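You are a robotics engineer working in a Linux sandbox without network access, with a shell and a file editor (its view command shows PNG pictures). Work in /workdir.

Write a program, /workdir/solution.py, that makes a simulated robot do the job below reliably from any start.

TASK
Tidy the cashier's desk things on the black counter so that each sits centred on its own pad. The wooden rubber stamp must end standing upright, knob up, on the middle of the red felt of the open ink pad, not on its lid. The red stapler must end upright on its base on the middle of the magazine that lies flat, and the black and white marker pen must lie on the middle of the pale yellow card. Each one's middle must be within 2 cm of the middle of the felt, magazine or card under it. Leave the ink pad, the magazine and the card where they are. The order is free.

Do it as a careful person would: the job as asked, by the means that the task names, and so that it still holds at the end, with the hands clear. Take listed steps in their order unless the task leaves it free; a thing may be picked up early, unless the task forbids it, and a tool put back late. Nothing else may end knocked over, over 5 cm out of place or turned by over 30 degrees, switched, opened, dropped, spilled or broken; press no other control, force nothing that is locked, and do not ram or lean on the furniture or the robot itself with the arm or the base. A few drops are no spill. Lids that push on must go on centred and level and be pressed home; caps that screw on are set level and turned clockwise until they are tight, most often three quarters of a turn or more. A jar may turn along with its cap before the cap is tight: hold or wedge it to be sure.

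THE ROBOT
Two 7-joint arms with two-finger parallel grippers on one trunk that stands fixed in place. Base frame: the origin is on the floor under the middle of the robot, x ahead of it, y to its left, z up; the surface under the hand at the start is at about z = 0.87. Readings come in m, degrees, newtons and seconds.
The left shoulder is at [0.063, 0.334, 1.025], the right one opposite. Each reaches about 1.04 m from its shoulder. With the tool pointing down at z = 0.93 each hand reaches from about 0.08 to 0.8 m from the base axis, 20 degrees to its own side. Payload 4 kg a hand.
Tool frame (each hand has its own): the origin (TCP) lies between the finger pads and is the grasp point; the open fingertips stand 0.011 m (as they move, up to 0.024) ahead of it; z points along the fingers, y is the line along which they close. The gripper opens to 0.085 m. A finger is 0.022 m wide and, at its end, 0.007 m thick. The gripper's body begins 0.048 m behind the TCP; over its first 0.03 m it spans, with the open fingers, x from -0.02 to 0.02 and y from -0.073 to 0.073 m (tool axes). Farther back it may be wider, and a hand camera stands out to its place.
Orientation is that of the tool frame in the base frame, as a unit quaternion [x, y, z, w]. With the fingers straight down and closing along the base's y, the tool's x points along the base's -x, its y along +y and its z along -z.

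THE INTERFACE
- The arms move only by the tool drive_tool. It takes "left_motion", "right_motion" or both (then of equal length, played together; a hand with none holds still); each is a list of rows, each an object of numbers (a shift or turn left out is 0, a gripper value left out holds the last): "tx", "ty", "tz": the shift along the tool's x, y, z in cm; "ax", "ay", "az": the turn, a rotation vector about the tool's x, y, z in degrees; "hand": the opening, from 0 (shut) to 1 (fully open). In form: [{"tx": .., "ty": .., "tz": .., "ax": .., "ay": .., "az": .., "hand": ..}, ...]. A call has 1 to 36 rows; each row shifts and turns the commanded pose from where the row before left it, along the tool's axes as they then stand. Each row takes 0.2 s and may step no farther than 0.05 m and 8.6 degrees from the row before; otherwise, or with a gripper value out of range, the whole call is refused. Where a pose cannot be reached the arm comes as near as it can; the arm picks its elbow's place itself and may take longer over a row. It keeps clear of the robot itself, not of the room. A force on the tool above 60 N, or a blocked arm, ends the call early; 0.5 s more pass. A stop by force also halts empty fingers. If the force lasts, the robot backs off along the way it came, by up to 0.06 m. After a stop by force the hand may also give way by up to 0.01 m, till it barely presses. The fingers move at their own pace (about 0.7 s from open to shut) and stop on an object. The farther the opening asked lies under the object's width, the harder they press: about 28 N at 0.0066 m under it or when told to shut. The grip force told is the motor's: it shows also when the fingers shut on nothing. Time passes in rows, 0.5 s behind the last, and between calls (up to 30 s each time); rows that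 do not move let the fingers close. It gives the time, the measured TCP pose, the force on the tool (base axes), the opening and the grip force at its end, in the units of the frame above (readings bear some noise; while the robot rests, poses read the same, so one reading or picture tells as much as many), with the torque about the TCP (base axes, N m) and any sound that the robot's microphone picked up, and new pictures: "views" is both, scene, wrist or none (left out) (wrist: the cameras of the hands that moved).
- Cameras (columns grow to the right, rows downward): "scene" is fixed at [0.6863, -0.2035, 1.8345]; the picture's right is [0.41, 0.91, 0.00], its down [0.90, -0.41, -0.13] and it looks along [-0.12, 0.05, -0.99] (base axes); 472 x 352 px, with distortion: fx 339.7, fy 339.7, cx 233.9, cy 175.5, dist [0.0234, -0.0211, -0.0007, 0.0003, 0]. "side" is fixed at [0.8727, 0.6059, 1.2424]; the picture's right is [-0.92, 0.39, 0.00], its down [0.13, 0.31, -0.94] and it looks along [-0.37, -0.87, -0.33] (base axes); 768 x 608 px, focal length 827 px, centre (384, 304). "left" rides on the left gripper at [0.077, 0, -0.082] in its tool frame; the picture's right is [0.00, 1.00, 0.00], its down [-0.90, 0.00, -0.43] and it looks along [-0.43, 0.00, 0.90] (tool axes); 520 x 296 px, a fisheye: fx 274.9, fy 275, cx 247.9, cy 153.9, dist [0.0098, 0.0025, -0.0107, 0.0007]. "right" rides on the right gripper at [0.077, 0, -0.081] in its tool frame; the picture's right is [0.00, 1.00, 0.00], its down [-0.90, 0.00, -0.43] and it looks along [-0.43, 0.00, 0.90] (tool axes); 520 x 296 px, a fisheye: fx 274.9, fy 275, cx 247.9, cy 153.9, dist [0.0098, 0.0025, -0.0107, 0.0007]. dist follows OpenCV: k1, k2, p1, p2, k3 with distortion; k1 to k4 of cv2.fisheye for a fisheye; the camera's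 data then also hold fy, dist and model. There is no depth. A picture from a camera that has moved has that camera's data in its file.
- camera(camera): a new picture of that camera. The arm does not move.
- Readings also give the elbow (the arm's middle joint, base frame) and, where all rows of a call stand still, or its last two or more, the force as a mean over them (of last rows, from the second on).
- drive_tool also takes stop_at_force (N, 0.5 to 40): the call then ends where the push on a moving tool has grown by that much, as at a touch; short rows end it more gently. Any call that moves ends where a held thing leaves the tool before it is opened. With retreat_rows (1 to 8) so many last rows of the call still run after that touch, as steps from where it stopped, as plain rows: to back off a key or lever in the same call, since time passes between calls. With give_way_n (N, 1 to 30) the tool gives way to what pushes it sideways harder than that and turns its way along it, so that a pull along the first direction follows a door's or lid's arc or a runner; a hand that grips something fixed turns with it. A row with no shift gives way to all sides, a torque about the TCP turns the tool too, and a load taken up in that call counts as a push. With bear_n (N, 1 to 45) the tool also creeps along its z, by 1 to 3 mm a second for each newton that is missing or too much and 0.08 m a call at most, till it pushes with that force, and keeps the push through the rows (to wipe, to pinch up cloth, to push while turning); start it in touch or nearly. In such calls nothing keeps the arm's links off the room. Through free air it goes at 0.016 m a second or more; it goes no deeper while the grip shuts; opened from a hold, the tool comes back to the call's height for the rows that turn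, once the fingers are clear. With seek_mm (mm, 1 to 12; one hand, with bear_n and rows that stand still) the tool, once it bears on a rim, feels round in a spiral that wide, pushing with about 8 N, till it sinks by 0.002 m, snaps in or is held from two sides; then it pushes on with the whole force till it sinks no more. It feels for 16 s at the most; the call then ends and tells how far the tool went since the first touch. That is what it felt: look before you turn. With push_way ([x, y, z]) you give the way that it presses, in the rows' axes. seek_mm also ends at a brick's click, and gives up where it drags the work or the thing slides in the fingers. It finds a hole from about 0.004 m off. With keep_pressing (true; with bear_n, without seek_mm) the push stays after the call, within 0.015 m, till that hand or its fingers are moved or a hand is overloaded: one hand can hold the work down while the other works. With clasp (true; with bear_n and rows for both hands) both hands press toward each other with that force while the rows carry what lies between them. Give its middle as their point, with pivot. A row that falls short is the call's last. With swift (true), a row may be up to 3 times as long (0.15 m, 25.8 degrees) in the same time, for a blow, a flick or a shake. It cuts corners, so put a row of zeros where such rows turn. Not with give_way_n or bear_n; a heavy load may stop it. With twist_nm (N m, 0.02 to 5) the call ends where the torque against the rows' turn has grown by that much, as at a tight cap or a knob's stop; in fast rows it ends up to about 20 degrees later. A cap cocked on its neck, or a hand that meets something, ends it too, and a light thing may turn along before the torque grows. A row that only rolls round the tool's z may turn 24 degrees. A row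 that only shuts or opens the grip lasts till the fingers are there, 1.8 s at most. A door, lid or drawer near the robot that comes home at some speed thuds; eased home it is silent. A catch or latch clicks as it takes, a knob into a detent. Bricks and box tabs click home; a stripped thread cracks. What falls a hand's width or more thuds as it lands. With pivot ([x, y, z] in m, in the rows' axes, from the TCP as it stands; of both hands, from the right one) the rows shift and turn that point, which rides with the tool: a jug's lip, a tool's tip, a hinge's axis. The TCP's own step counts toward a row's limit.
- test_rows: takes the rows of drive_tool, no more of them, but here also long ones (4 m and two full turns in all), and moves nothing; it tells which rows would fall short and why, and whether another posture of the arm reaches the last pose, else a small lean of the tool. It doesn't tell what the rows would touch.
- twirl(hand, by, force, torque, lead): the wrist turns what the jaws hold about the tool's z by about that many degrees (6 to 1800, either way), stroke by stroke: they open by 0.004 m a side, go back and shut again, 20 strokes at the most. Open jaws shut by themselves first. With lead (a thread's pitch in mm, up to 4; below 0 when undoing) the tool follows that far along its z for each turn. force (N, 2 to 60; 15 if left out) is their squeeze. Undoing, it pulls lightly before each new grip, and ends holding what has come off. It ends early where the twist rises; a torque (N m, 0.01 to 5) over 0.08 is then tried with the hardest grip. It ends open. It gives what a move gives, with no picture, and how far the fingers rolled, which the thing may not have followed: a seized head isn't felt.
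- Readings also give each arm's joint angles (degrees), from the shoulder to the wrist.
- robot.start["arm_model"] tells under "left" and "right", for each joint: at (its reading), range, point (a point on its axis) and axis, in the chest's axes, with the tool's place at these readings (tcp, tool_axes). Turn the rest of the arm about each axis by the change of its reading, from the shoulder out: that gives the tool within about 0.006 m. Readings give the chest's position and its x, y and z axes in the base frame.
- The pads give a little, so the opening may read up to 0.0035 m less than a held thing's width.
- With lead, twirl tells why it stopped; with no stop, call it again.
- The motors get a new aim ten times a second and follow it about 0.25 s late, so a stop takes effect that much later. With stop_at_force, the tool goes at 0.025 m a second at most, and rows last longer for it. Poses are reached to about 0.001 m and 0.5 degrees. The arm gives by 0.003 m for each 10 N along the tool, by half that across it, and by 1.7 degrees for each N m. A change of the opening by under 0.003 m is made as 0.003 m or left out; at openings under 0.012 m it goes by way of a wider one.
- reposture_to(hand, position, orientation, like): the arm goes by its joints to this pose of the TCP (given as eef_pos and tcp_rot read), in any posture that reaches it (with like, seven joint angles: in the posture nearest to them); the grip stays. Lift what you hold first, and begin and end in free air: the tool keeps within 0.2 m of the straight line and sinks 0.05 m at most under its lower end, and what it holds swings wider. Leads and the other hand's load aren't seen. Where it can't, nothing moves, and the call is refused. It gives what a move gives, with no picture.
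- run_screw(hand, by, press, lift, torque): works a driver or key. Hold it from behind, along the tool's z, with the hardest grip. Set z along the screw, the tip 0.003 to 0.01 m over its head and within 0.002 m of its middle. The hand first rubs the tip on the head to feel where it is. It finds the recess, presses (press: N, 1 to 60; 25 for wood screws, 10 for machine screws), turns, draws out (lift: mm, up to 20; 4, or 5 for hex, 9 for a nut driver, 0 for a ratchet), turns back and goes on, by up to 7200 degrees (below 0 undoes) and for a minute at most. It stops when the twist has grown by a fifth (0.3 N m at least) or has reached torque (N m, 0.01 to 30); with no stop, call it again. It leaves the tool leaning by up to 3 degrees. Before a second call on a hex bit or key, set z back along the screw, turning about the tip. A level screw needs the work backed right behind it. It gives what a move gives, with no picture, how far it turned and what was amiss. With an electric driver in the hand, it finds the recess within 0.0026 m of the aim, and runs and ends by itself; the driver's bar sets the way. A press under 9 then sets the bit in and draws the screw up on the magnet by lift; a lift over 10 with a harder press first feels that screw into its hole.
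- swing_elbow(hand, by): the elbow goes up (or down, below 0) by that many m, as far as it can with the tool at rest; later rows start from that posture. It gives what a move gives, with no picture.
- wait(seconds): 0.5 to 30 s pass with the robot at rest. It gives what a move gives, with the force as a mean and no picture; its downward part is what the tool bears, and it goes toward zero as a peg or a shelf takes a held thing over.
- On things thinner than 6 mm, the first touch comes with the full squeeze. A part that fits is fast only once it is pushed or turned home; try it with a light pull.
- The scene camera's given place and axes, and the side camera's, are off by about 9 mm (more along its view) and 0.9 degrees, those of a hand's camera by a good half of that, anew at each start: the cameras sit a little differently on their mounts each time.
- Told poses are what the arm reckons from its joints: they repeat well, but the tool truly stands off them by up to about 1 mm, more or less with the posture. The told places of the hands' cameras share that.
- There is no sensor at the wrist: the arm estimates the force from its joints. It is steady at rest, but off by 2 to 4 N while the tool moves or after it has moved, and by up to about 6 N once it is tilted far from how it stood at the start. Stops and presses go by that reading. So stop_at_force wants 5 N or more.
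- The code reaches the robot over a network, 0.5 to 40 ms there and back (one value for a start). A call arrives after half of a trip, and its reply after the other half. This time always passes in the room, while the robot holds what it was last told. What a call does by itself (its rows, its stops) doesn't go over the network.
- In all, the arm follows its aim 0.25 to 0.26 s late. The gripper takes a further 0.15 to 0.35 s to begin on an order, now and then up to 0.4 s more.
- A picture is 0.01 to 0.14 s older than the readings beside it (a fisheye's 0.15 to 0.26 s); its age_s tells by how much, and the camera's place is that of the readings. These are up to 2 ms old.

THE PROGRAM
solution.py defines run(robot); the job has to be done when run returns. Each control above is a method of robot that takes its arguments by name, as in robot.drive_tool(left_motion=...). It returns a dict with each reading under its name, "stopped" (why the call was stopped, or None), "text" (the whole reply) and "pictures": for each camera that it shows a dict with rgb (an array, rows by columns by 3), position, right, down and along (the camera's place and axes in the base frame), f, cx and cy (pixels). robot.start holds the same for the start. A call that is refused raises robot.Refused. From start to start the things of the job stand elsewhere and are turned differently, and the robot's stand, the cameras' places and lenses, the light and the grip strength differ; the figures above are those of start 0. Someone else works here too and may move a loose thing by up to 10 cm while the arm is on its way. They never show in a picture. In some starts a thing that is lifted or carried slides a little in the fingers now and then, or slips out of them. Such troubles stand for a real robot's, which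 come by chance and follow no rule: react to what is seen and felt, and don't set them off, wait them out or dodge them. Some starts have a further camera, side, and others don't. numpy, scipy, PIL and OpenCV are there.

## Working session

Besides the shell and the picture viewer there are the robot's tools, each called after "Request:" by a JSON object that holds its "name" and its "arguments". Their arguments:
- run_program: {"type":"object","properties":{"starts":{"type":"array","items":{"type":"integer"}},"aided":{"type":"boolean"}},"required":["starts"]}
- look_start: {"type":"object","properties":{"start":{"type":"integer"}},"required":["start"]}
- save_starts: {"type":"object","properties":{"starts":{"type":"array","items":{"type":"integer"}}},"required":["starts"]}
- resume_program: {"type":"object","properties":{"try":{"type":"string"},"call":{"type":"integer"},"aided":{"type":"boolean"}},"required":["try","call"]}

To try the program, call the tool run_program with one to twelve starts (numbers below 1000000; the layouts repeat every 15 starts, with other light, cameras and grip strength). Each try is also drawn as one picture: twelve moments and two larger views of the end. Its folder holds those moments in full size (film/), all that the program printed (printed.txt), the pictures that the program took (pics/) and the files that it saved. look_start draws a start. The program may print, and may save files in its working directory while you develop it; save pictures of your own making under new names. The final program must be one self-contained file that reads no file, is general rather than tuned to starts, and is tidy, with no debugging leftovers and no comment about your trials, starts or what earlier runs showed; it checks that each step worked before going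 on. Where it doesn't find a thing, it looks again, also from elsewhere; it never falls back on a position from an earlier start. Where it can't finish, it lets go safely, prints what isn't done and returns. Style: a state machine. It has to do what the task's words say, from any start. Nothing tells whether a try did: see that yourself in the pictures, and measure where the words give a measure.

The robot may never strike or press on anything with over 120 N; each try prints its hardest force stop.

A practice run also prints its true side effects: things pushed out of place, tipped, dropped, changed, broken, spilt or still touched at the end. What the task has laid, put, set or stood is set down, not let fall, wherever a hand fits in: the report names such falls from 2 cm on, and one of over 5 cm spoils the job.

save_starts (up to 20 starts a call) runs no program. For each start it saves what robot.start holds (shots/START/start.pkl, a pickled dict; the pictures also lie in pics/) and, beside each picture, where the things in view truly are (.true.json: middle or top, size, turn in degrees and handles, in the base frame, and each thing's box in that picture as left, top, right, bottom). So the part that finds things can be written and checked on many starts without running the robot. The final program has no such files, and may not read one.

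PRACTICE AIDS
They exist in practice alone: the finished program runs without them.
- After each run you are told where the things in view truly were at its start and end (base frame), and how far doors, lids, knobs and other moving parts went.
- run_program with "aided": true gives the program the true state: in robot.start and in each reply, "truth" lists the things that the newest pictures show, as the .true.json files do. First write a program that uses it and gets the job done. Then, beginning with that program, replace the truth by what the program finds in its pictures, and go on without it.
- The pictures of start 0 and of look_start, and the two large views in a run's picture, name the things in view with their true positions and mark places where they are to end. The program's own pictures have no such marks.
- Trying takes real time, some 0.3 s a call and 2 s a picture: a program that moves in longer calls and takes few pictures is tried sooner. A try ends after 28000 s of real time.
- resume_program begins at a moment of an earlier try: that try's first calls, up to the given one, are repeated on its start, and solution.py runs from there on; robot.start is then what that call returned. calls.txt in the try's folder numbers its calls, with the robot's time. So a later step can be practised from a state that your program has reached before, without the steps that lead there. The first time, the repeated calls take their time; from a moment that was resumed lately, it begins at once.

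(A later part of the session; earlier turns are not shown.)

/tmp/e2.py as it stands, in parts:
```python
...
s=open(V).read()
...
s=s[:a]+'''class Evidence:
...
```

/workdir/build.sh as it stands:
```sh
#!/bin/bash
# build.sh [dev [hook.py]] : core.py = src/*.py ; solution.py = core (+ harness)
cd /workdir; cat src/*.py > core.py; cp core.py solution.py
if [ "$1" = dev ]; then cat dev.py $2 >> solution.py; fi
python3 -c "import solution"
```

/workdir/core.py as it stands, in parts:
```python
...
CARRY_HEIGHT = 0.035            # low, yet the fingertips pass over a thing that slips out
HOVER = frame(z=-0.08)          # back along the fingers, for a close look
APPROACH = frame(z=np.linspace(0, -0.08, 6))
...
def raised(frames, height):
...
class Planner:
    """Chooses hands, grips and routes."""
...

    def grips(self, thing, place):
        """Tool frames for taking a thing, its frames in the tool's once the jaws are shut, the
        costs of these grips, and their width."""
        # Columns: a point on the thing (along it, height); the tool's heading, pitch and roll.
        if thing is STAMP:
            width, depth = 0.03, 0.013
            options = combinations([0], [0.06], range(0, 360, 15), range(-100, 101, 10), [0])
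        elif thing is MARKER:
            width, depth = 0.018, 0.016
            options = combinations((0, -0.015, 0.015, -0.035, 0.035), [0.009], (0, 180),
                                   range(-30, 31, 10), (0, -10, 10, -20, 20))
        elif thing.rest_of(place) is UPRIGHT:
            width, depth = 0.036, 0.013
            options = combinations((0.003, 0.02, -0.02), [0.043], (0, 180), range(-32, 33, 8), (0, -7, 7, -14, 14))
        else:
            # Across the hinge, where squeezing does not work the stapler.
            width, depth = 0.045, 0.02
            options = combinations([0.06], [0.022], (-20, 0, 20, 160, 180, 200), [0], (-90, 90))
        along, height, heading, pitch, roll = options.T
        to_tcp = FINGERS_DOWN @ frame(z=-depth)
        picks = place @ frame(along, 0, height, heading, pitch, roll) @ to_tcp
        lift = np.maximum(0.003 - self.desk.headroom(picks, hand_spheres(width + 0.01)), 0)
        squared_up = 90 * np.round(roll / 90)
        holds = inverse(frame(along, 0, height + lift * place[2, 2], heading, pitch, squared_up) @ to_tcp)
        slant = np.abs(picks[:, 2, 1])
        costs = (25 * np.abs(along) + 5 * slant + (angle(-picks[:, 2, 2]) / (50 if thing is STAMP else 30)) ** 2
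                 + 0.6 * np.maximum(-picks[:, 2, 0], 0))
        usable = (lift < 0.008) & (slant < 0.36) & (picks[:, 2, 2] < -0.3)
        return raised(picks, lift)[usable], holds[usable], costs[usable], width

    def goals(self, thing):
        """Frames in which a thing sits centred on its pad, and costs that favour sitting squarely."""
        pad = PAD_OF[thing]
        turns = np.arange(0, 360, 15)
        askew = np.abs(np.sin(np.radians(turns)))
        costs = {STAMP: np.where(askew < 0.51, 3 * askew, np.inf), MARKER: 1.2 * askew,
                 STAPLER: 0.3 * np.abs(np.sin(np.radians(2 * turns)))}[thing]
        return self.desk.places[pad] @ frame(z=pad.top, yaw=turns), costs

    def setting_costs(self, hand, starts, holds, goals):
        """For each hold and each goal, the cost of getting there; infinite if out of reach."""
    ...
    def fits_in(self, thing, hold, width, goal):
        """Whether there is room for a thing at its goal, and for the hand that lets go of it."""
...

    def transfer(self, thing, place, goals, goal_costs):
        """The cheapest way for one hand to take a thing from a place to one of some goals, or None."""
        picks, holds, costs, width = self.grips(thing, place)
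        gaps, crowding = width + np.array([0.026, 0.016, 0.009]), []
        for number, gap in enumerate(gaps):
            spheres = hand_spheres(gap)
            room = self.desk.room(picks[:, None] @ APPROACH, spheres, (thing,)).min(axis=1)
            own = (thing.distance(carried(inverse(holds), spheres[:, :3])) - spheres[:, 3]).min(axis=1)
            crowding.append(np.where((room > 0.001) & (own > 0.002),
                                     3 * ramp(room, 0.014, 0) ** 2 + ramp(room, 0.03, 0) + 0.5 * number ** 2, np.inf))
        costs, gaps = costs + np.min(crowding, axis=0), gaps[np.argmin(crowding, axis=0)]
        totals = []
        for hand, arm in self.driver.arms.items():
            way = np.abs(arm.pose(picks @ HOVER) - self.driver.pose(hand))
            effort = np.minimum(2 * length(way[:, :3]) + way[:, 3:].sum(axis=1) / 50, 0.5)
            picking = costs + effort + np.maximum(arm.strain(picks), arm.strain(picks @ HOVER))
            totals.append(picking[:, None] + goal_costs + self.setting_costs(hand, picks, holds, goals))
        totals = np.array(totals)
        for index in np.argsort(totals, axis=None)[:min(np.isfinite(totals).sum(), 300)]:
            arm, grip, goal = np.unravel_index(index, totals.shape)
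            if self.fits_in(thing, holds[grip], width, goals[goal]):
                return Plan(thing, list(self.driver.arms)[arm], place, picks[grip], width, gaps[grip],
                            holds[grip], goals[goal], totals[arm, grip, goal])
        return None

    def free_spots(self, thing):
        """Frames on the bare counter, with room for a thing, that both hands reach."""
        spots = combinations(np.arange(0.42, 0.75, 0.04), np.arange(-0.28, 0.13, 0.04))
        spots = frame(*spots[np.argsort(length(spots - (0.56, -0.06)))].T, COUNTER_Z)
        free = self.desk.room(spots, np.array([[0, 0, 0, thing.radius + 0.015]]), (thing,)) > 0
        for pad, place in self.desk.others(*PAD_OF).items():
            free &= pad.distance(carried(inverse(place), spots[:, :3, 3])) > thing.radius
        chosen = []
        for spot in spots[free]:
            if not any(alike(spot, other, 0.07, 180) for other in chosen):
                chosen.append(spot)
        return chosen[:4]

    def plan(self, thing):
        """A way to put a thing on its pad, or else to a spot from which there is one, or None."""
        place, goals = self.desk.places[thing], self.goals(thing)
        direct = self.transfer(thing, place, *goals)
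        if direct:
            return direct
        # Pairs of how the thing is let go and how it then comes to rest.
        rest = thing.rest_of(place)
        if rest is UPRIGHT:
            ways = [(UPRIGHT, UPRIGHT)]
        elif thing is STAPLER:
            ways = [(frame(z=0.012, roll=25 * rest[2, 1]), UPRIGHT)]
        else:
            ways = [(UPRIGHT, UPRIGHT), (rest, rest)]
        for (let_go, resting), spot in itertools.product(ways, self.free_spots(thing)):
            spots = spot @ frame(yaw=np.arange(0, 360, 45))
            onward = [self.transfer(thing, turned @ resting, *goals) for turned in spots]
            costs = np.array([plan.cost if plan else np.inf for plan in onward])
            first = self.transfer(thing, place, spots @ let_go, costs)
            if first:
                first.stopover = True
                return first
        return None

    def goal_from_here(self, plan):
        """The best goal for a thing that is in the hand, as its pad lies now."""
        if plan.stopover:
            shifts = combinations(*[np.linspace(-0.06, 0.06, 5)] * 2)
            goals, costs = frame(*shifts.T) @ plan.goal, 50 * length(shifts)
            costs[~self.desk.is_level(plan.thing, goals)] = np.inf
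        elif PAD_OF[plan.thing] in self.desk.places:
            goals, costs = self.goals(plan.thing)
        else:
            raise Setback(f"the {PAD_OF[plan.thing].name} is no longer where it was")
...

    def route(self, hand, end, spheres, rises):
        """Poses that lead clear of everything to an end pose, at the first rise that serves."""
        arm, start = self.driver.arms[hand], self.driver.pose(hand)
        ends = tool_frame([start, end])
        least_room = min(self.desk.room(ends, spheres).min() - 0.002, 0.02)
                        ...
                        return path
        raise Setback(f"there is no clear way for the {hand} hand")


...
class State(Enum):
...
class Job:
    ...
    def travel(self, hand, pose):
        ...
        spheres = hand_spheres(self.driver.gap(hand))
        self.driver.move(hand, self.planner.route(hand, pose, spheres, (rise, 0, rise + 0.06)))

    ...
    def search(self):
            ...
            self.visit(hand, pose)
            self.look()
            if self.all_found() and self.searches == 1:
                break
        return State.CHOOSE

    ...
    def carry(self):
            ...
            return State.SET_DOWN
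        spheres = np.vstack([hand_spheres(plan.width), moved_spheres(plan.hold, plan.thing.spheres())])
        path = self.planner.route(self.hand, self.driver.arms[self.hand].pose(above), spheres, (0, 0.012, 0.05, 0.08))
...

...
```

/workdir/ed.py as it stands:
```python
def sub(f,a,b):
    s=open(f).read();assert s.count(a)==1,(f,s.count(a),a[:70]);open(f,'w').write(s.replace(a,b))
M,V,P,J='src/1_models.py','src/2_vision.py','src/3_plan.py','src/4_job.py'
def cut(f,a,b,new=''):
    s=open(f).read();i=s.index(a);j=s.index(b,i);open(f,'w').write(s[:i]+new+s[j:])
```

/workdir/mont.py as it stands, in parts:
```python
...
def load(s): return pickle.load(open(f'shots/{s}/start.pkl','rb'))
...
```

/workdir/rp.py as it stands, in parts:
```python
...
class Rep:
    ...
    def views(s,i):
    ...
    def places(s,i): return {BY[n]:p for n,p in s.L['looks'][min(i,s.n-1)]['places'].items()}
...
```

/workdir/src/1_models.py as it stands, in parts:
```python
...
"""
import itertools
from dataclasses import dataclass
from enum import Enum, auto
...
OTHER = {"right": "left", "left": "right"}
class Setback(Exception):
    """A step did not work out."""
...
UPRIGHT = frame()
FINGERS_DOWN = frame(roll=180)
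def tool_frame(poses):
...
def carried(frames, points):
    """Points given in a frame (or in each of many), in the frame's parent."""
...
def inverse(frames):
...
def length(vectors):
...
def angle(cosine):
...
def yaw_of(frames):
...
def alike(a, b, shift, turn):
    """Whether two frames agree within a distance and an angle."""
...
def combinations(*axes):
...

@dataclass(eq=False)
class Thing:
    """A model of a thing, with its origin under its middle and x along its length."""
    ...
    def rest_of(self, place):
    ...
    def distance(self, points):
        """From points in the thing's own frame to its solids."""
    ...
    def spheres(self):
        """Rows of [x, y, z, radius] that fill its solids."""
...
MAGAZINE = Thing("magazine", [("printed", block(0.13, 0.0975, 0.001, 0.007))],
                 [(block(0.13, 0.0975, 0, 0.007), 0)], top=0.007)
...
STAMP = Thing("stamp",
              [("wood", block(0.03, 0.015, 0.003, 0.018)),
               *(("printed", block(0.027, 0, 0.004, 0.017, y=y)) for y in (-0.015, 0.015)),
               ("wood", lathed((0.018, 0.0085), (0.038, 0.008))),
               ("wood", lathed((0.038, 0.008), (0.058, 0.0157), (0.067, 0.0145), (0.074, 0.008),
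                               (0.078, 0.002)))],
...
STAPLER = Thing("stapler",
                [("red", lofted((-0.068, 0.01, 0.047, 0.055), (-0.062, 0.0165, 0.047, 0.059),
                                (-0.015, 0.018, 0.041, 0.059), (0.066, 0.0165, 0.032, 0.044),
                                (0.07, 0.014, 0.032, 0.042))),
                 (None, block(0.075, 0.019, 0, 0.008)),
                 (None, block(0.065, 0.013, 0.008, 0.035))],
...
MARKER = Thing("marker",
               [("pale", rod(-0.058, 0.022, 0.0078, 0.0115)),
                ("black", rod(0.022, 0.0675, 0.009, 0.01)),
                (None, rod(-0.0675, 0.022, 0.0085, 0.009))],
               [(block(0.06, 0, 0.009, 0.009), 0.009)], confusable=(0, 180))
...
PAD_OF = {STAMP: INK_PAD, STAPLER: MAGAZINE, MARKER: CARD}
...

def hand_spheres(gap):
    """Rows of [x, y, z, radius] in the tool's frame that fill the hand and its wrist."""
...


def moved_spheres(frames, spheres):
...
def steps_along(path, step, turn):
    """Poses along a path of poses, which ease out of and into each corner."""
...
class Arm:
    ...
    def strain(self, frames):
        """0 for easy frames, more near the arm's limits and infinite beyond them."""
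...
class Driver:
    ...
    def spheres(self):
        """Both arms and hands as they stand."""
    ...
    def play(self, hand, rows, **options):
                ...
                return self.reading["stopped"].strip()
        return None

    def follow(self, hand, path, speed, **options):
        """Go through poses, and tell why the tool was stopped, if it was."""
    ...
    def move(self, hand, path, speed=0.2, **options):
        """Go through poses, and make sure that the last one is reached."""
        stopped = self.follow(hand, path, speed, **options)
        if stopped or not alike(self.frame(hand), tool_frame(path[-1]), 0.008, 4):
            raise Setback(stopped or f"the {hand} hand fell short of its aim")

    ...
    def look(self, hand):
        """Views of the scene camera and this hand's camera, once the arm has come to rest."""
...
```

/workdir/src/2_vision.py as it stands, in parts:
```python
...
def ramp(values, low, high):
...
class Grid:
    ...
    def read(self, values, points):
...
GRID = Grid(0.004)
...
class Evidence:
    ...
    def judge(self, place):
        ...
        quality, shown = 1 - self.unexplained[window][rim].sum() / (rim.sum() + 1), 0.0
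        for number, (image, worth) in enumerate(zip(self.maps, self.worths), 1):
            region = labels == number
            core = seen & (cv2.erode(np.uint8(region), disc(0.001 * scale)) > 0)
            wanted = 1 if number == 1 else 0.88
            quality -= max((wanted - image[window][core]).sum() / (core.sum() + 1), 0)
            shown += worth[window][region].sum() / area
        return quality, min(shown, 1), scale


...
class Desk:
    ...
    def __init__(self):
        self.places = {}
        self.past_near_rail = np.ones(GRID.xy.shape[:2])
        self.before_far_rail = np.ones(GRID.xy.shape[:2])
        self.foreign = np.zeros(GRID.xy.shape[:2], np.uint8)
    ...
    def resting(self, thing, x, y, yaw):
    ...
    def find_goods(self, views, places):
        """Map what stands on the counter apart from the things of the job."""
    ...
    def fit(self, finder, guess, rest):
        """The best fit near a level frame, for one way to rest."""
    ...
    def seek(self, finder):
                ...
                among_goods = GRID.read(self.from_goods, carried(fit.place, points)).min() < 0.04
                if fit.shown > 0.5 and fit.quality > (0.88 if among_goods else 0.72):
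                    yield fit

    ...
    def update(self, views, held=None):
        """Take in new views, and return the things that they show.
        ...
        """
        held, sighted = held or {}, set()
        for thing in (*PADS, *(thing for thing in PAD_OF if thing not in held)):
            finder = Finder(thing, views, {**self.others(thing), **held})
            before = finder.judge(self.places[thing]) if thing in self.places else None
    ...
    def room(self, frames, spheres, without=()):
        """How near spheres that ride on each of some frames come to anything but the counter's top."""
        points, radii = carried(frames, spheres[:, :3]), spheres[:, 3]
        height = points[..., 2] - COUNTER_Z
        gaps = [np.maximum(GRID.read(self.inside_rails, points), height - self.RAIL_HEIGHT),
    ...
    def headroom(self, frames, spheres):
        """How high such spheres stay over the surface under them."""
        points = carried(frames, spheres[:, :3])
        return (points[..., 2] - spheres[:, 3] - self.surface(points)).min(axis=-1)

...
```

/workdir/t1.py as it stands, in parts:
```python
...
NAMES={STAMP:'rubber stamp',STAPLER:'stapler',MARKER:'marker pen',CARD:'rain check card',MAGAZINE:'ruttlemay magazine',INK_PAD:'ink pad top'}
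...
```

View /workdir/tmp/a.png

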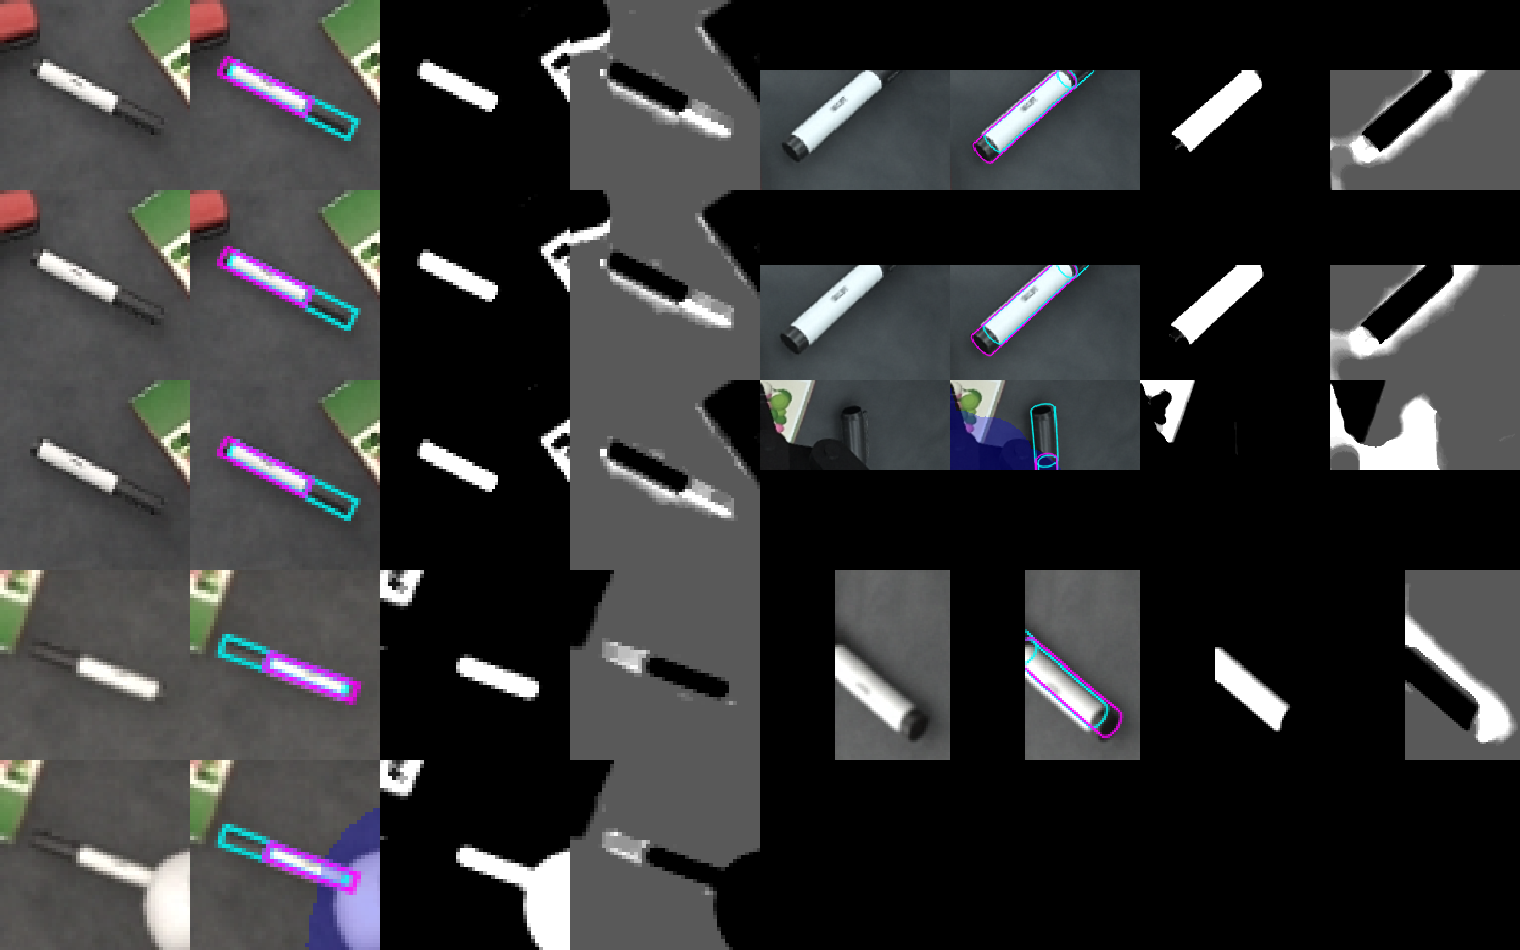

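```bash
cd /workdir && python3 - <<'E'
from ed import *
sub(V,'''            quality -= max((wanted - image[window][core]).sum() / (core.sum() + 1), 0)
''','''            quality -= max((wanted - image[window][core]).sum() / max(core.sum(), least_area), 0)
''')
sub(V,'''        for number, (image, worth) in enumerate(zip(self.maps, self.worths), 1):
''','''        least_area = 0.35 * np.count_nonzero(labels[seen]) + 1      # a sliver of a part counts less
        for number, (image, worth) in enumerate(zip(self.maps, self.worths), 1):
''')
sub(V,'''        self.places = {}
''','''        self.places = {}
        self.last_places = {}
''')
sub(V,'''                if fit.shown > 0.5 and fit.quality > (0.88 if among_goods else 0.72):
''','''                strayed = not alike(fit.place, self.last_places.get(thing, fit.place), 0.25, 180)
                if fit.shown > 0.5 and fit.quality > (0.88 if among_goods or strayed else 0.72):
''')
sub(V,'''        held, sighted = held or {}, set()
''','''        held, sighted = held or {}, set()
        self.last_places.update({**self.places, **held})
''')
E
./build.sh dev; time python3 ev.py track '012*' '011*' '010*'
```

```text
stamp    n 389 lost 1 wrong 0 e [1.6 3.2 5.8] yaw [ 2.  8. 11.] q [0.81 0.86 0.91 0.96]
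stapler  n 381 lost 0 wrong 2 e [1.1 3.  6.1] yaw [  0.   1. 179.] q [0.82 0.94 0.95 0.98]
marker   n 385 lost 1 wrong 1 e [ 1.8  4.7 11.1] yaw [0. 2. 6.] q [0.73 0.79 0.84 0.98]
card     n 426 lost 0 wrong 0 e [0.9 2.3 5.2] yaw [0. 1. 1.] q [0.84 0.93 0.98 1.  ]
magazine n 426 lost 0 wrong 0 e [1.2 2.6 2.9] yaw [0. 1. 1.] q [0.92 0.96 0.98 0.99]
ink pad  n 426 lost 1 wrong 0 e [0.9 2.7 3.2] yaw [  0.   1. 180.] q [0.82 0.92 0.97 0.99]
cpu [0.204 2.035]
010_start0 7 ink pad [  1.47 179.74   1.     0.66   0.  ]
010_start0 8 ink pad [  1.47 179.74   1.     0.16   0.  ]
010_start0 9 ink pad [  1.47 179.74   1.     0.22   0.  ]
010_start10 20 marker [nan nan  0.  0.  0.]
010_start10 24 marker [11.07  0.72  0.81  0.67  0.  ]
010_start11 10 marker [8.14 2.26 0.89 0.74 0.  ]
010_start11 11 marker [8.14 2.26 0.91 0.74 0.  ]
010_start13 6 stapler [  3.23 171.7    0.98   0.97   0.  ]
011_start10 12 ink pad [nan nan  0.  0.  0.]
011_start10 18 stapler [41.77  7.95  0.73  0.52 90.  ]
011_start10 24 stapler [  5.11 178.8    0.97   0.55   0.  ]
011_start10 40 marker [ 39.79 179.81   0.93   0.67   0.  ]
012_start101 11 marker [9.59 1.92 0.87 0.76 0.  ]
012_start101 12 marker [9.59 1.92 0.73 0.61 0.  ]
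012_start101 13 marker [9.59 1.92 0.8  0.76 0.  ]
012_start102 10 marker [8.46 2.38 0.89 0.75 0.  ]
012_start102 11 marker [8.46 2.38 0.92 0.75 0.  ]
012_start102 13 stapler [ 27.85 146.96   0.67   0.4    0.  ]
012_start104 16 stapler [  6.13 178.76   0.96   0.94   0.  ]
012_start108 11 stamp [nan nan  0.  0.  0.]
real	1m23.882s
user	2m44.873s
sys	0m0.600s
```

```bash
cd /workdir && cat > cov.py <<'E'
"""cov.py MODE N : planner coverage.  MODE = moved | dropped | toppled | endtoppled | side"""
import os;os.environ['OMP_NUM_THREADS']=os.environ['OPENBLAS_NUM_THREADS']='1'
from rp import *
import multiprocessing as mp,collections
cv2.setNumThreads(1)
RUNS=[f'012_start{s}' for s in range(100,112)]+['008_start7','010_start8','009_start9']
class Fake:
    def __init__(s,d):s.arms=d.arms;s.p={h:a.parked.copy() for h,a in d.arms.items()}
    def pose(s,h):return s.p[h].copy()
    def frame(s,h):return tool_frame(s.p[h])
def setup(run):
    r=Rep(run);vs=r.views(0)+r.views(3);T=r.truth;k=r.k
    for t,n in NAMES.items():
        c=T[n].get('centre',T[n].get('top'));k.places[t]=frame(*c[:2],.87,0 if t is MAGAZINE else T[n]['yaw'])
    k.find_goods(vs,k.places);return r
def free(k,t,p):
    return k.room(p,t.spheres(),(t,))>.001 and GRID.read(k.from_goods,carried(p,t.spheres()[:,:3])).min()>.03
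def do(k,d,t,log=None):
    P=Planner(k,d);tag=''
    for leg in range(4):
        pl=P.plan(t)
        if pl is None:return tag+'NOPLAN'
        a=d.arms[pl.hand];d.p[OTHER[pl.hand]]=d.arms[OTHER[pl.hand]].parked.copy()
        if log is not None:log.append(pl)
        h=a.pose(pl.pick@HOVER);rise=max(1.01-min(h[2],d.p[pl.hand][2]),0)
        try:P.route(pl.hand,h,hand_spheres(.06),(rise,0,rise+.06))
        except Setback:return tag+'NOWAYIN'
        d.p[pl.hand]=a.pose(raised(pl.pick,CARRY_HEIGHT));del k.places[pl.thing]
        above=raised(pl.goal@inverse(pl.hold),CARRY_HEIGHT);sp=np.vstack([hand_spheres(pl.width),moved_spheres(pl.hold,pl.thing.spheres())])
        try:path=P.route(pl.hand,a.pose(above),sp,(0,.012,.05,.08))
        except Setback:return tag+'NOCARRY'
        fr=tool_frame(steps_along([d.p[pl.hand],*path],.015,8))
        if k.headroom(fr@pl.hold,pl.thing.spheres()).max()>.0495:tag+='HIGH '
        d.p[pl.hand]=a.pose(pl.goal@inverse(pl.hold)@HOVER)
        rest=pl.thing.rest_of(pl.goal);lv=pl.goal@inverse(rest);k.places[pl.thing]=k.resting(pl.thing,*lv[:2,3],yaw_of(lv))@rest
        if not pl.stopover and pl.thing is t:return tag+'ok'
        tag+='stop ' if pl.thing is t else 'other '
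    return tag+'LOOP'
def one(a):
    mode,N,run=a;r=setup(run);k=r.k;base=dict(k.places);rng=np.random.default_rng(int(run.split('t')[-1]));out=[]
    things={'toppled':[STAMP],'endtoppled':[STAMP],'side':[STAPLER]}.get(mode,list(PAD_OF))
    for t in things:
        for n in range(N):
            k.places=dict(base)
            for u in PAD_OF:
                if u is t:break
                k.places[u]=base[PAD_OF[u]]@frame(z=PAD_OF[u].top)
            while True:
                ang=rng.uniform(0,7);v=np.array([np.cos(ang),np.sin(ang)]);o=base[t][:2,3];g=base[PAD_OF[t]][:2,3]
                if mode=='moved':xy=o+v*rng.uniform(.04,.1);yaw=90+rng.uniform(-30,30)
                else:xy=o+(g-o)*rng.uniform()+v*rng.uniform(0,.04 if t is STAPLER else .08);yaw=rng.uniform(0,360)
                rest={'toppled':t.rests[1%len(t.rests)],'endtoppled':t.rests[-1],'side':t.rests[(1+n%2)%len(t.rests)]}.get(mode,UPRIGHT)
                p=k.resting(t,*xy,yaw)@rest
                if free(k,t,p):break
            k.places[t]=p;state={u.name:q for u,q in k.places.items()};t0=time.process_time();res=do(k,Fake(r.d),t)
            out.append((run,t.name,res,np.r_[xy,yaw],time.process_time()-t0,state))
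    return out
if __name__=='__main__':
    O=sum(mp.Pool().map(one,[(sys.argv[1],int(sys.argv[2]),r) for r in RUNS],1),[])
    pickle.dump(O,open(f'tmp/cov_{sys.argv[1]}.pkl','wb'))
    for t in PAD_OF:
        c=collections.Counter(o[2] for o in O if o[1]==t.name)
        if c:print(t.name,dict(c))
    print('cpu max',max(o[4] for o in O))
    for i,o in [(i,o) for i,o in enumerate(O) if not o[2].endswith('ok') or 'HIGH' in o[2]][:25]:print(i,*o[:4])
E
time python3 cov.py moved 15; time python3 cov.py dropped 15
```

```text
stamp {'ok': 225}
stapler {'ok': 225}
marker {'ok': 225}
cpu max 0.3303414979999957
stamp {'ok': 225}
stapler {'ok': 225}
marker {'ok': 225}
cpu max 0.41198212400000145
real	1m23.197s
user	2m26.509s
sys	0m8.737s

real	1m30.402s
user	2m38.110s
sys	0m8.441s
```

```bash
cd /workdir && time python3 cov.py toppled 8; time python3 cov.py side 4
```

```text
stamp {'stop ok': 41, 'NOPLAN': 16, 'HIGH stop ok': 9, 'HIGH ok': 13, 'ok': 35, 'NOCARRY': 4, 'stop HIGH ok': 2}
cpu max 11.333833740000003
3 012_start100 stamp NOPLAN [ 0.818 -0.287 81.809]
4 012_start100 stamp HIGH stop ok [  0.797  -0.313 344.09 ]
6 012_start100 stamp HIGH ok [  0.82   -0.346 269.785]
7 012_start100 stamp HIGH ok [  0.806  -0.323 221.769]
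18 012_start102 stamp HIGH ok [  0.8    -0.318 357.972]
21 012_start102 stamp NOPLAN [ 0.752 -0.28  40.924]
22 012_start102 stamp NOPLAN [  0.773  -0.204 105.084]
24 012_start103 stamp HIGH stop ok [  0.719  -0.152 238.166]
25 012_start103 stamp NOPLAN [  0.681  -0.064 233.582]
27 012_start103 stamp HIGH stop ok [ 0.705 -0.191 25.747]
29 012_start103 stamp HIGH stop ok [ 0.693 -0.165 87.008]
30 012_start103 stamp HIGH stop ok [  0.71   -0.139 276.253]
31 012_start103 stamp HIGH stop ok [ 0.697 -0.202 96.589]
38 012_start104 stamp HIGH ok [  0.564  -0.313 300.639]
40 012_start105 stamp HIGH ok [  0.788  -0.334 185.158]
41 012_start105 stamp NOPLAN [ 0.79  -0.364 97.102]
42 012_start105 stamp HIGH ok [  0.81   -0.428 219.938]
43 012_start105 stamp NOCARRY [  0.809  -0.363 325.799]
44 012_start105 stamp HIGH ok [  0.82   -0.352 277.611]
45 012_start105 stamp NOCARRY [  0.821  -0.278 343.4  ]
46 012_start105 stamp HIGH stop ok [  0.797  -0.415 321.446]
47 012_start105 stamp HIGH stop ok [  0.79   -0.364 348.515]
48 012_start106 stamp NOPLAN [  0.869  -0.114 167.136]
49 012_start106 stamp NOPLAN [ 0.875 -0.133 69.015]
50 012_start106 stamp NOPLAN [ 0.828 -0.084 24.689]
stapler {'stop ok': 39, 'NOPLAN': 17, 'NOCARRY': 3, 'HIGH stop ok': 1}
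cpu max 8.170841918999997
12 012_start103 stapler NOPLAN [  0.651  -0.076 309.664]
14 012_start103 stapler NOPLAN [  0.679  -0.042 266.394]
15 012_start103 stapler NOPLAN [ 0.714  0.12  40.251]
16 012_start104 stapler NOPLAN [ 0.651 -0.007 45.148]
17 012_start104 stapler NOCARRY [  0.635   0.038 148.64 ]
18 012_start104 stapler NOCARRY [  0.68    0.051 193.787]
19 012_start104 stapler NOCARRY [  0.686   0.047 174.215]
20 012_start105 stapler NOPLAN [  0.727   0.073 182.414]
29 012_start107 stapler NOPLAN [ 0.702  0.015 79.554]
33 012_start108 stapler NOPLAN [  0.462  -0.446 321.768]
38 012_start109 stapler HIGH stop ok [  0.699   0.106 187.34 ]
40 012_start110 stapler NOPLAN [  0.747  -0.003 252.945]
43 012_start110 stapler NOPLAN [  0.675  -0.051 138.351]
48 008_start7 stapler NOPLAN [ 0.698  0.007 81.075]
49 008_start7 stapler NOPLAN [  0.703   0.026 295.642]
52 010_start8 stapler NOPLAN [  0.721   0.036 283.878]
54 010_start8 stapler NOPLAN [ 0.693 -0.118 92.572]
56 009_start9 stapler NOPLAN [  0.704  -0.066 279.912]
57 009_start9 stapler NOPLAN [  0.734   0.074 330.566]
58 009_start9 stapler NOPLAN [ 0.71  -0.017 23.456]
59 009_start9 stapler NOPLAN [  0.757   0.086 282.46 ]
real	5m39.695s
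user	9m45.717s
sys	1m1.059s

real	2m7.428s
user	3m22.397s
sys	0m25.004s
```

```bash
cd /workdir && cat > why.py <<'E'
from cov import *
O=pickle.load(open(f'tmp/cov_{sys.argv[1]}.pkl','rb'));C={}
for i,o in enumerate(O):
    if o[2].endswith('ok'):continue
    if o[0] not in C:C[o[0]]=setup(o[0])
    r=C[o[0]];k=r.k;k.places={BY[n]:p for n,p in o[5].items()};t=BY[o[1]];d=Fake(r.d);P=Planner(k,d);pl=k.places[t]
    G=P.grips(t,pl);picks,holds,costs,width=G
    width=np.broadcast_to(width,costs.shape)
    room=np.array([k.room(p@APPROACH,hand_spheres(w+.009),(t,)).min() for p,w in zip(picks,width)])>.001
    reach=np.isfinite(np.min([np.maximum(a.strain(picks),a.strain(picks@HOVER)) for a in d.arms.values()],axis=0))
    print(i,o[0],o[2],o[3],'grips',len(picks),'room',room.sum(),'reach',reach.sum(),'both',(room&reach).sum(),'spots',[s[:2,3] for s in P.free_spots(t)])
E
python3 why.py toppled | sed 's/array//g'; python3 why.py side | sed 's/array//g'
```

```text
3 012_start100 NOPLAN [ 0.818 -0.287 81.809] grips 48 room 5 reach 0 both 0 spots [([ 0.58, -0.08]), ([0.58, 0.  ]), ([ 0.5 , -0.08]), ([0.5, 0. ])]
21 012_start102 NOPLAN [ 0.752 -0.28  40.924] grips 41 room 0 reach 6 both 0 spots [([ 0.54, -0.08]), ([0.54, 0.  ]), ([ 0.54, -0.16]), ([ 0.46, -0.08])]
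22 012_start102 NOPLAN [  0.773  -0.204 105.084] grips 48 room 14 reach 0 both 0 spots [([ 0.54, -0.08]), ([0.54, 0.  ]), ([ 0.54, -0.16]), ([ 0.46, -0.08])]
25 012_start103 NOPLAN [  0.681  -0.064 233.582] grips 48 room 0 reach 37 both 0 spots [([ 0.46, -0.08]), ([0.46, 0.  ]), ([ 0.7 , -0.04]), ([ 0.54, -0.2 ])]
41 012_start105 NOPLAN [ 0.79  -0.364 97.102] grips 48 room 10 reach 0 both 0 spots [([ 0.58, -0.08]), ([ 0.66, -0.08]), ([ 0.46, -0.12]), ([ 0.42, -0.04])]
43 012_start105 NOCARRY [  0.809  -0.363 325.799] grips 46 room 28 reach 22 both 10 spots [([ 0.58, -0.08]), ([ 0.66, -0.08]), ([ 0.46, -0.12]), ([ 0.42, -0.04])]
45 012_start105 NOCARRY [  0.821  -0.278 343.4  ] grips 47 room 38 reach 13 both 10 spots [([ 0.58, -0.08]), ([ 0.66, -0.08]), ([ 0.46, -0.12]), ([ 0.42, -0.04])]
48 012_start106 NOPLAN [  0.869  -0.114 167.136] grips 42 room 19 reach 0 both 0 spots [([ 0.58, -0.08]), ([ 0.5 , -0.12]), ([ 0.66, -0.08]), ([ 0.58, -0.16])]
49 012_start106 NOPLAN [ 0.875 -0.133 69.015] grips 48 room 5 reach 0 both 0 spots [([ 0.58, -0.08]), ([ 0.5 , -0.12]), ([ 0.66, -0.08]), ([ 0.58, -0.16])]
50 012_start106 NOPLAN [ 0.828 -0.084 24.689] grips 48 room 25 reach 0 both 0 spots [([ 0.58, -0.08]), ([ 0.5 , -0.12]), ([ 0.66, -0.08]), ([ 0.58, -0.16])]
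51 012_start106 NOPLAN [ 0.87  -0.136 18.645] grips 48 room 17 reach 0 both 0 spots [([ 0.58, -0.08]), ([ 0.5 , -0.12]), ([ 0.66, -0.08]), ([ 0.58, -0.16])]
53 012_start106 NOPLAN [ 0.871 -0.167 33.459] grips 48 room 13 reach 0 both 0 spots [([ 0.58, -0.08]), ([ 0.5 , -0.12]), ([ 0.66, -0.08]), ([ 0.58, -0.16])]
54 012_start106 NOPLAN [  0.882  -0.148 352.874] grips 48 room 26 reach 0 both 0 spots [([ 0.58, -0.08]), ([ 0.5 , -0.12]), ([ 0.66, -0.08]), ([ 0.58, -0.16])]
78 012_start109 NOCARRY [  0.8    -0.129 216.135] grips 48 room 46 reach 25 both 25 spots [([ 0.58, -0.08]), ([0.58, 0.  ]), ([ 0.5 , -0.08]), ([0.5, 0. ])]
81 012_start110 NOPLAN [ 0.803 -0.27  95.314] grips 48 room 17 reach 0 both 0 spots [([ 0.58, -0.04]), ([0.58, 0.04]), ([0.5 , 0.04]), ([ 0.7 , -0.12])]
111 010_start8 NOPLAN [ 0.802 -0.396 67.615] grips 48 room 10 reach 0 both 0 spots [([ 0.62, -0.12]), ([ 0.46, -0.08]), ([0.5 , 0.04]), ([ 0.54, -0.2 ])]
114 009_start9 NOCARRY [  0.782  -0.319 199.619] grips 16 room 0 reach 1 both 0 spots [([ 0.58, -0.08]), ([0.58, 0.  ]), ([ 0.5 , -0.12]), ([ 0.58, -0.16])]
115 009_start9 NOPLAN [ 0.793 -0.347 79.048] grips 48 room 10 reach 0 both 0 spots [([ 0.58, -0.08]), ([0.58, 0.  ]), ([ 0.5 , -0.12]), ([ 0.58, -0.16])]
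116 009_start9 NOPLAN [ 0.823 -0.252 64.596] grips 48 room 0 reach 0 both 0 spots [([ 0.58, -0.08]), ([0.58, 0.  ]), ([ 0.5 , -0.12]), ([ 0.58, -0.16])]
119 009_start9 NOPLAN [  0.79   -0.319 200.355] grips 44 room 2 reach 20 both 0 spots [([ 0.58, -0.08]), ([0.58, 0.  ]), ([ 0.5 , -0.12]), ([ 0.58, -0.16])]
12 012_start103 NOPLAN [  0.651  -0.076 309.664] grips 6 room 6 reach 2 both 2 spots [([ 0.66, -0.08]), ([ 0.66, -0.16]), ([0.46, 0.08]), ([ 0.74, -0.08])]
14 012_start103 NOPLAN [  0.679  -0.042 266.394] grips 6 room 6 reach 2 both 2 spots [([ 0.66, -0.08]), ([ 0.66, -0.16]), ([0.46, 0.08]), ([ 0.74, -0.08])]
15 012_start103 NOPLAN [ 0.714  0.12  40.251] grips 6 room 4 reach 2 both 2 spots [([ 0.66, -0.08]), ([ 0.66, -0.16]), ([0.46, 0.08]), ([ 0.74, -0.08])]
16 012_start104 NOPLAN [ 0.651 -0.007 45.148] grips 6 room 6 reach 2 both 2 spots [([ 0.7 , -0.08]), ([0.5 , 0.08]), ([ 0.7 , -0.16]), ([ 0.46, -0.2 ])]
17 012_start104 NOCARRY [  0.635   0.038 148.64 ] grips 6 room 6 reach 3 both 3 spots [([ 0.7 , -0.08]), ([0.5 , 0.08]), ([ 0.7 , -0.16]), ([ 0.46, -0.2 ])]
18 012_start104 NOCARRY [  0.68    0.051 193.787] grips 6 room 6 reach 4 both 4 spots [([ 0.7 , -0.08]), ([0.5 , 0.08]), ([ 0.7 , -0.16]), ([ 0.46, -0.2 ])]
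19 012_start104 NOCARRY [  0.686   0.047 174.215] grips 6 room 6 reach 3 both 3 spots [([ 0.7 , -0.08]), ([0.5 , 0.08]), ([ 0.7 , -0.16]), ([ 0.46, -0.2 ])]
20 012_start105 NOPLAN [  0.727   0.073 182.414] grips 6 room 6 reach 2 both 2 spots [([ 0.5, -0.2]), ([ 0.5 , -0.28])]
29 012_start107 NOPLAN [ 0.702  0.015 79.554] grips 6 room 6 reach 0 both 0 spots [([ 0.5 , -0.04]), ([ 0.62, -0.12]), ([0.5 , 0.04]), ([ 0.7 , -0.12])]
33 012_start108 NOPLAN [  0.462  -0.446 321.768] grips 6 room 3 reach 4 both 2 spots [([ 0.66, -0.12]), ([0.5 , 0.04]), ([ 0.58, -0.2 ]), ([ 0.66, -0.2 ])]
40 012_start110 NOPLAN [  0.747  -0.003 252.945] grips 6 room 6 reach 2 both 2 spots [([0.54, 0.04]), ([0.54, 0.12]), ([ 0.5 , -0.24]), ([ 0.74, -0.16])]
43 012_start110 NOPLAN [  0.675  -0.051 138.351] grips 6 room 6 reach 2 both 2 spots [([0.54, 0.04]), ([0.54, 0.12]), ([ 0.5 , -0.24]), ([ 0.74, -0.16])]
48 008_start7 NOPLAN [ 0.698  0.007 81.075] grips 6 room 6 reach 4 both 4 spots [([ 0.54, -0.08]), ([ 0.62, -0.12]), ([0.5, 0. ]), ([ 0.54, -0.16])]
49 008_start7 NOPLAN [  0.703   0.026 295.642] grips 6 room 6 reach 2 both 2 spots [([ 0.54, -0.08]), ([ 0.62, -0.12]), ([0.5, 0. ]), ([ 0.54, -0.16])]
52 010_start8 NOPLAN [  0.721   0.036 283.878] grips 6 room 6 reach 0 both 0 spots [([ 0.66, -0.16]), ([ 0.46, -0.2 ]), ([ 0.58, -0.24]), ([ 0.74, -0.16])]
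54 010_start8 NOPLAN [ 0.693 -0.118 92.572] grips 6 room 6 reach 4 both 4 spots [([ 0.66, -0.16]), ([ 0.46, -0.2 ]), ([ 0.58, -0.24]), ([ 0.74, -0.16])]
56 009_start9 NOPLAN [  0.704  -0.066 279.912] grips 6 room 6 reach 0 both 0 spots [([ 0.58, -0.08]), ([ 0.66, -0.08]), ([ 0.62, -0.16]), ([ 0.5 , -0.16])]
57 009_start9 NOPLAN [  0.734   0.074 330.566] grips 6 room 4 reach 1 both 1 spots [([ 0.58, -0.08]), ([ 0.66, -0.08]), ([ 0.62, -0.16]), ([ 0.5 , -0.16])]
58 009_start9 NOPLAN [ 0.71  -0.017 23.456] grips 6 room 4 reach 1 both 1 spots [([ 0.58, -0.08]), ([ 0.66, -0.08]), ([ 0.62, -0.16]), ([ 0.5 , -0.16])]
59 009_start9 NOPLAN [  0.757   0.086 282.46 ] grips 6 room 6 reach 0 both 0 spots [([ 0.58, -0.08]), ([ 0.66, -0.08]), ([ 0.62, -0.16]), ([ 0.5 , -0.16])]
```

```bash
cd /workdir && python3 - <<'E'
from ed import *
sub(P,'''@dataclass
class Plan:''','''def fan(limit):
    """Angles from -limit to limit, about 10 degrees apart."""
    return np.linspace(-limit, limit, 2 * int(np.ceil(limit / 10)) + 1)


def grasps(xs, z, width, depth, headings=(0, 180), lean=40, slant=20, squares_up=True):
    """Rows of options for gripping a thing at points (x, 0, z) of its own.

    The point comes to lie at a depth ahead of the TCP. The tool may lean about the line along
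    which it closes, and that line may slant; a thing that squares up to the pads slants with it.
    """
    return combinations(xs, [z], [width], [depth], headings, fan(lean), fan(slant), [squares_up])


STAPLER_BY_HINGE = grasps([0.06], 0.022, 0.045, 0.02, slant=10)     # a squeeze there does not work it
GRASPS = {      # for each of the thing's rests
    STAMP: (grasps([0], 0.06, 0.03, 0.013, range(0, 360, 15), lean=70, slant=0),
            np.vstack([grasps([0], 0.06, 0.03, 0.013, (-90, 90), lean=70, squares_up=False),
                       grasps([0], 0.011, 0.06, 0.008, (-90, 90), lean=50, slant=10),
                       grasps((-0.023, 0.023), 0.009, 0.018, 0.016, lean=50)]),
            np.vstack([grasps([0], 0.06, 0.03, 0.013, lean=70, squares_up=False),
                       grasps((0, -0.015), 0.011, 0.03, 0.013, lean=50)])),
    STAPLER: (grasps((0.003, 0.02, -0.02), 0.043, 0.036, 0.013, lean=32, slant=14),
              STAPLER_BY_HINGE, STAPLER_BY_HINGE),
    MARKER: (grasps((0, -0.015, 0.015, -0.035, 0.035), 0.009, 0.018, 0.016, lean=30),)}


@dataclass
class Plan:''')
cut(P,'    def grips(self','    def goals(self','''    def grips(self, thing, place):
        """Tool frames for taking a thing, its frames in the tool's once the jaws are shut, and
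        the costs and widths of these grips."""
        rest = thing.rest_of(place)
        options = next(rows for rows, way in zip(GRASPS[thing], thing.rests) if way is rest)
        x, z, widths, depth, heading, lean, slant, squares_up = options.T
        points = (rest @ frame(x, 0, z))[:, :3, 3].T
        to_tcp = FINGERS_DOWN @ frame(z=-depth)
        picks = place @ inverse(rest) @ frame(*points, heading, lean, slant) @ to_tcp
        headroom = self.desk.headroom(picks, np.array([hand_spheres(width + 0.01) for width in widths]))
        lift = np.maximum(0.003 - headroom, 0)
        holds = inverse(raised(frame(*points, heading, lean, np.where(squares_up, 0, slant)), lift) @ to_tcp) @ rest
        costs = (25 * np.abs(x) + 5 * np.abs(picks[:, 2, 1]) + 0.6 * np.maximum(-picks[:, 2, 0], 0)
                 + (angle(-picks[:, 2, 2]) / (50 if thing is STAMP else 30)) ** 2)
        usable = lift < 0.008
        return raised(picks, lift)[usable], holds[usable], costs[usable], widths[usable]

''')
cut(P,'    def transfer(self','    def free_spots(self','''    def transfers(self, thing, place, goals, goal_costs):
        """Ways for one hand to take a thing from a place to one of some goals, the cheapest first."""
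        picks, holds, costs, widths = self.grips(thing, place)
        slacks, crowding = np.array([0.026, 0.016, 0.009]), []
        for number, slack in enumerate(slacks):
            spheres = np.array([hand_spheres(width + slack) for width in widths])
            room = self.desk.room(picks @ APPROACH[:, None], spheres, (thing,)).min(axis=0)
            own = (thing.distance(carried(inverse(holds), spheres[..., :3])) - spheres[..., 3]).min(axis=1)
            crowding.append(np.where((room > 0.001) & (own > 0.002),
                                     3 * ramp(room, 0.014, 0) ** 2 + ramp(room, 0.03, 0) + 0.5 * number ** 2, np.inf))
        costs, gaps = costs + np.min(crowding, axis=0), widths + slacks[np.argmin(crowding, axis=0)]
        totals = []
        for hand, arm in self.driver.arms.items():
            way = np.abs(arm.pose(picks @ HOVER) - self.driver.pose(hand))
            effort = np.minimum(2 * length(way[:, :3]) + way[:, 3:].sum(axis=1) / 50, 0.5)
            picking = costs + effort + np.maximum(arm.strain(picks), arm.strain(picks @ HOVER))
            totals.append(picking[:, None] + goal_costs + self.setting_costs(hand, picks, holds, goals))
        totals = np.array(totals)
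        for index in np.argsort(totals, axis=None)[:min(np.isfinite(totals).sum(), 300)]:
            arm, grip, goal = np.unravel_index(index, totals.shape)
            if self.fits_in(thing, holds[grip], widths[grip], goals[goal]):
                yield Plan(thing, list(self.driver.arms)[arm], place, picks[grip], widths[grip], gaps[grip],
                           holds[grip], goals[goal], totals[arm, grip, goal])

    def feasible(self, plans):
        """The first of some plans for which there is a way to carry the thing, or None."""
        for plan in itertools.islice(plans, 3):
            lifted = self.driver.arms[plan.hand].pose(raised(plan.pick, CARRY_HEIGHT))
            if self.carrying_route(plan, lifted):
                return plan
        return None

''')
cut(P,'    def plan(self','    def goal_from_here','''    def plan(self, thing):
        """A way to put a thing on its pad, or else to a spot from which there is one, or None."""
        place = self.desk.places[thing]
        plan = self.feasible(self.transfers(thing, place, *self.goals(thing)))
        if plan:
            return plan
        # Stages backwards from the pad: how the thing is let go, and how it then comes to rest.
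        rest = thing.rest_of(place)
        nearly_upright = frame(z=0.012, roll=25 * rest[2, 1]) if thing is STAPLER else UPRIGHT
        stages = [(UPRIGHT, UPRIGHT)] if rest is UPRIGHT else [(nearly_upright, UPRIGHT), (rest, rest)]
        for spot in self.free_spots(thing):
            spots, goals = spot @ frame(yaw=np.arange(0, 360, 30)), self.goals(thing)
            for let_go, resting in stages:
                onward = [next(self.transfers(thing, turned @ resting, *goals), None) for turned in spots]
                goals = spots @ let_go, np.array([plan.cost if plan else np.inf for plan in onward])
                plan = self.feasible(self.transfers(thing, place, *goals))
                if plan:
                    plan.stopover = True
                    return plan
        return None

''')
sub(P,'''    def route(self, hand, end, spheres, rises):
        """Poses that lead clear of everything to an end pose, at the first rise that serves."""
        arm, start = self.driver.arms[hand], self.driver.pose(hand)
''','''    def carrying_route(self, plan, start):
        """A route for the hand and its load, from a pose to one over the plan's goal."""
        above = self.driver.arms[plan.hand].pose(raised(plan.goal @ inverse(plan.hold), CARRY_HEIGHT))
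        spheres = np.vstack([hand_spheres(plan.width), moved_spheres(plan.hold, plan.thing.spheres())])
        return self.route(plan.hand, start, above, spheres, (0, 0.012, 0.025, 0.05, 0.08))

    def route(self, hand, start, end, spheres, rises):
        """Poses that lead clear of everything to an end pose at the first rise that serves, or None."""
        arm = self.driver.arms[hand]
''')
sub(P,'''        raise Setback(f"there is no clear way for the {hand} hand")
''','''        return None
''')
sub(V,'''        points, radii = carried(frames, spheres[:, :3]), spheres[:, 3]
''','''        points, radii = carried(frames, spheres[..., :3]), spheres[..., 3]
''')
sub(V,'''        points = carried(frames, spheres[:, :3])
        return (points[..., 2] - spheres[:, 3] -''','''        points = carried(frames, spheres[..., :3])
        return (points[..., 2] - spheres[..., 3] -''')
sub(M,'''import itertools
''','''import functools
import itertools
''')
sub(M,'''def hand_spheres(gap):''','''@functools.lru_cache
def hand_spheres(gap):''')
sub(M,'''        stopped = self.follow(hand, path, speed, **options)
''','''        if path is None:
            raise Setback(f"there is no clear way for the {hand} hand")
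        stopped = self.follow(hand, path, speed, **options)
''')
sub(J,'self.planner.route(hand, pose, spheres,','self.planner.route(hand, start, pose, spheres,')
cut(J,'''        spheres = np.vstack([hand_spheres(plan.width)''','''        self.look()
        return State.CARRY

    def set_down''','''        self.driver.move(self.hand, self.planner.carrying_route(plan, self.driver.pose(self.hand)), 0.1)
''')
s=open('cov.py').read()
s=s.replace('''        try:P.route(pl.hand,h,hand_spheres(.06),(rise,0,rise+.06))
        except Setback:return tag+'NOWAYIN'
''','''        if not P.route(pl.hand,d.pose(pl.hand),h,hand_spheres(.06),(rise,0,rise+.06)):return tag+'NOWAYIN'
''').replace('''        try:path=P.route(pl.hand,a.pose(above),sp,(0,.012,.05,.08))
        except Setback:return tag+'NOCARRY'
''','''        path=P.carrying_route(pl,d.pose(pl.hand))
        if not path:return tag+'NOCARRY'
''')
open('cov.py','w').write(s)
E
grep -n "without" src/*.py
```

```text
src/2_vision.py:108:            """The same without lettering or glints."""
src/2_vision.py:489:    def room(self, frames, spheres, without=()):
src/2_vision.py:497:                 for thing, place in self.others(CARD, MAGAZINE, *without).items()]
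```

```bash
cd /workdir && ./build.sh dev && time python3 cov.py toppled 8 | grep -v HIGH.*ok.\\[ ; python3 why.py toppled | sed 's/array//g' | cut -c1-110; python3 - <<'E'
import pickle,collections
print(collections.Counter(o[2] for o in pickle.load(open('/workdir/tmp/cov_toppled.pkl','rb'))))
E
```

```text
stamp {'ok': 42, 'stop ok': 55, 'HIGH ok': 13, 'HIGH stop ok': 6, 'NOCARRY': 3, 'stop HIGH ok': 1}
cpu max 9.434788563999994
27 012_start103 stamp NOCARRY [ 0.705 -0.191 25.747]
60 012_start107 stamp NOCARRY [  0.8    -0.08  213.936]
98 008_start7 stamp NOCARRY [  0.705  -0.27  330.18 ]
27 012_start103 NOCARRY [ 0.705 -0.191 25.747] grips 401 room 160 reach 171 both 60 spots [([ 0.46, -0.08]), (
60 012_start107 NOCARRY [  0.8    -0.08  213.936] grips 396 room 243 reach 100 both 99 spots [([ 0.58, -0.08])
98 008_start7 NOCARRY [  0.705  -0.27  330.18 ] grips 384 room 241 reach 184 both 134 spots [([ 0.58, -0.08]),
Counter({'stop ok': 55, 'ok': 42, 'HIGH ok': 13, 'HIGH stop ok': 6, 'NOCARRY': 3, 'stop HIGH ok': 1})
real	4m26.171s
user	7m52.399s
sys	0m43.977s
```

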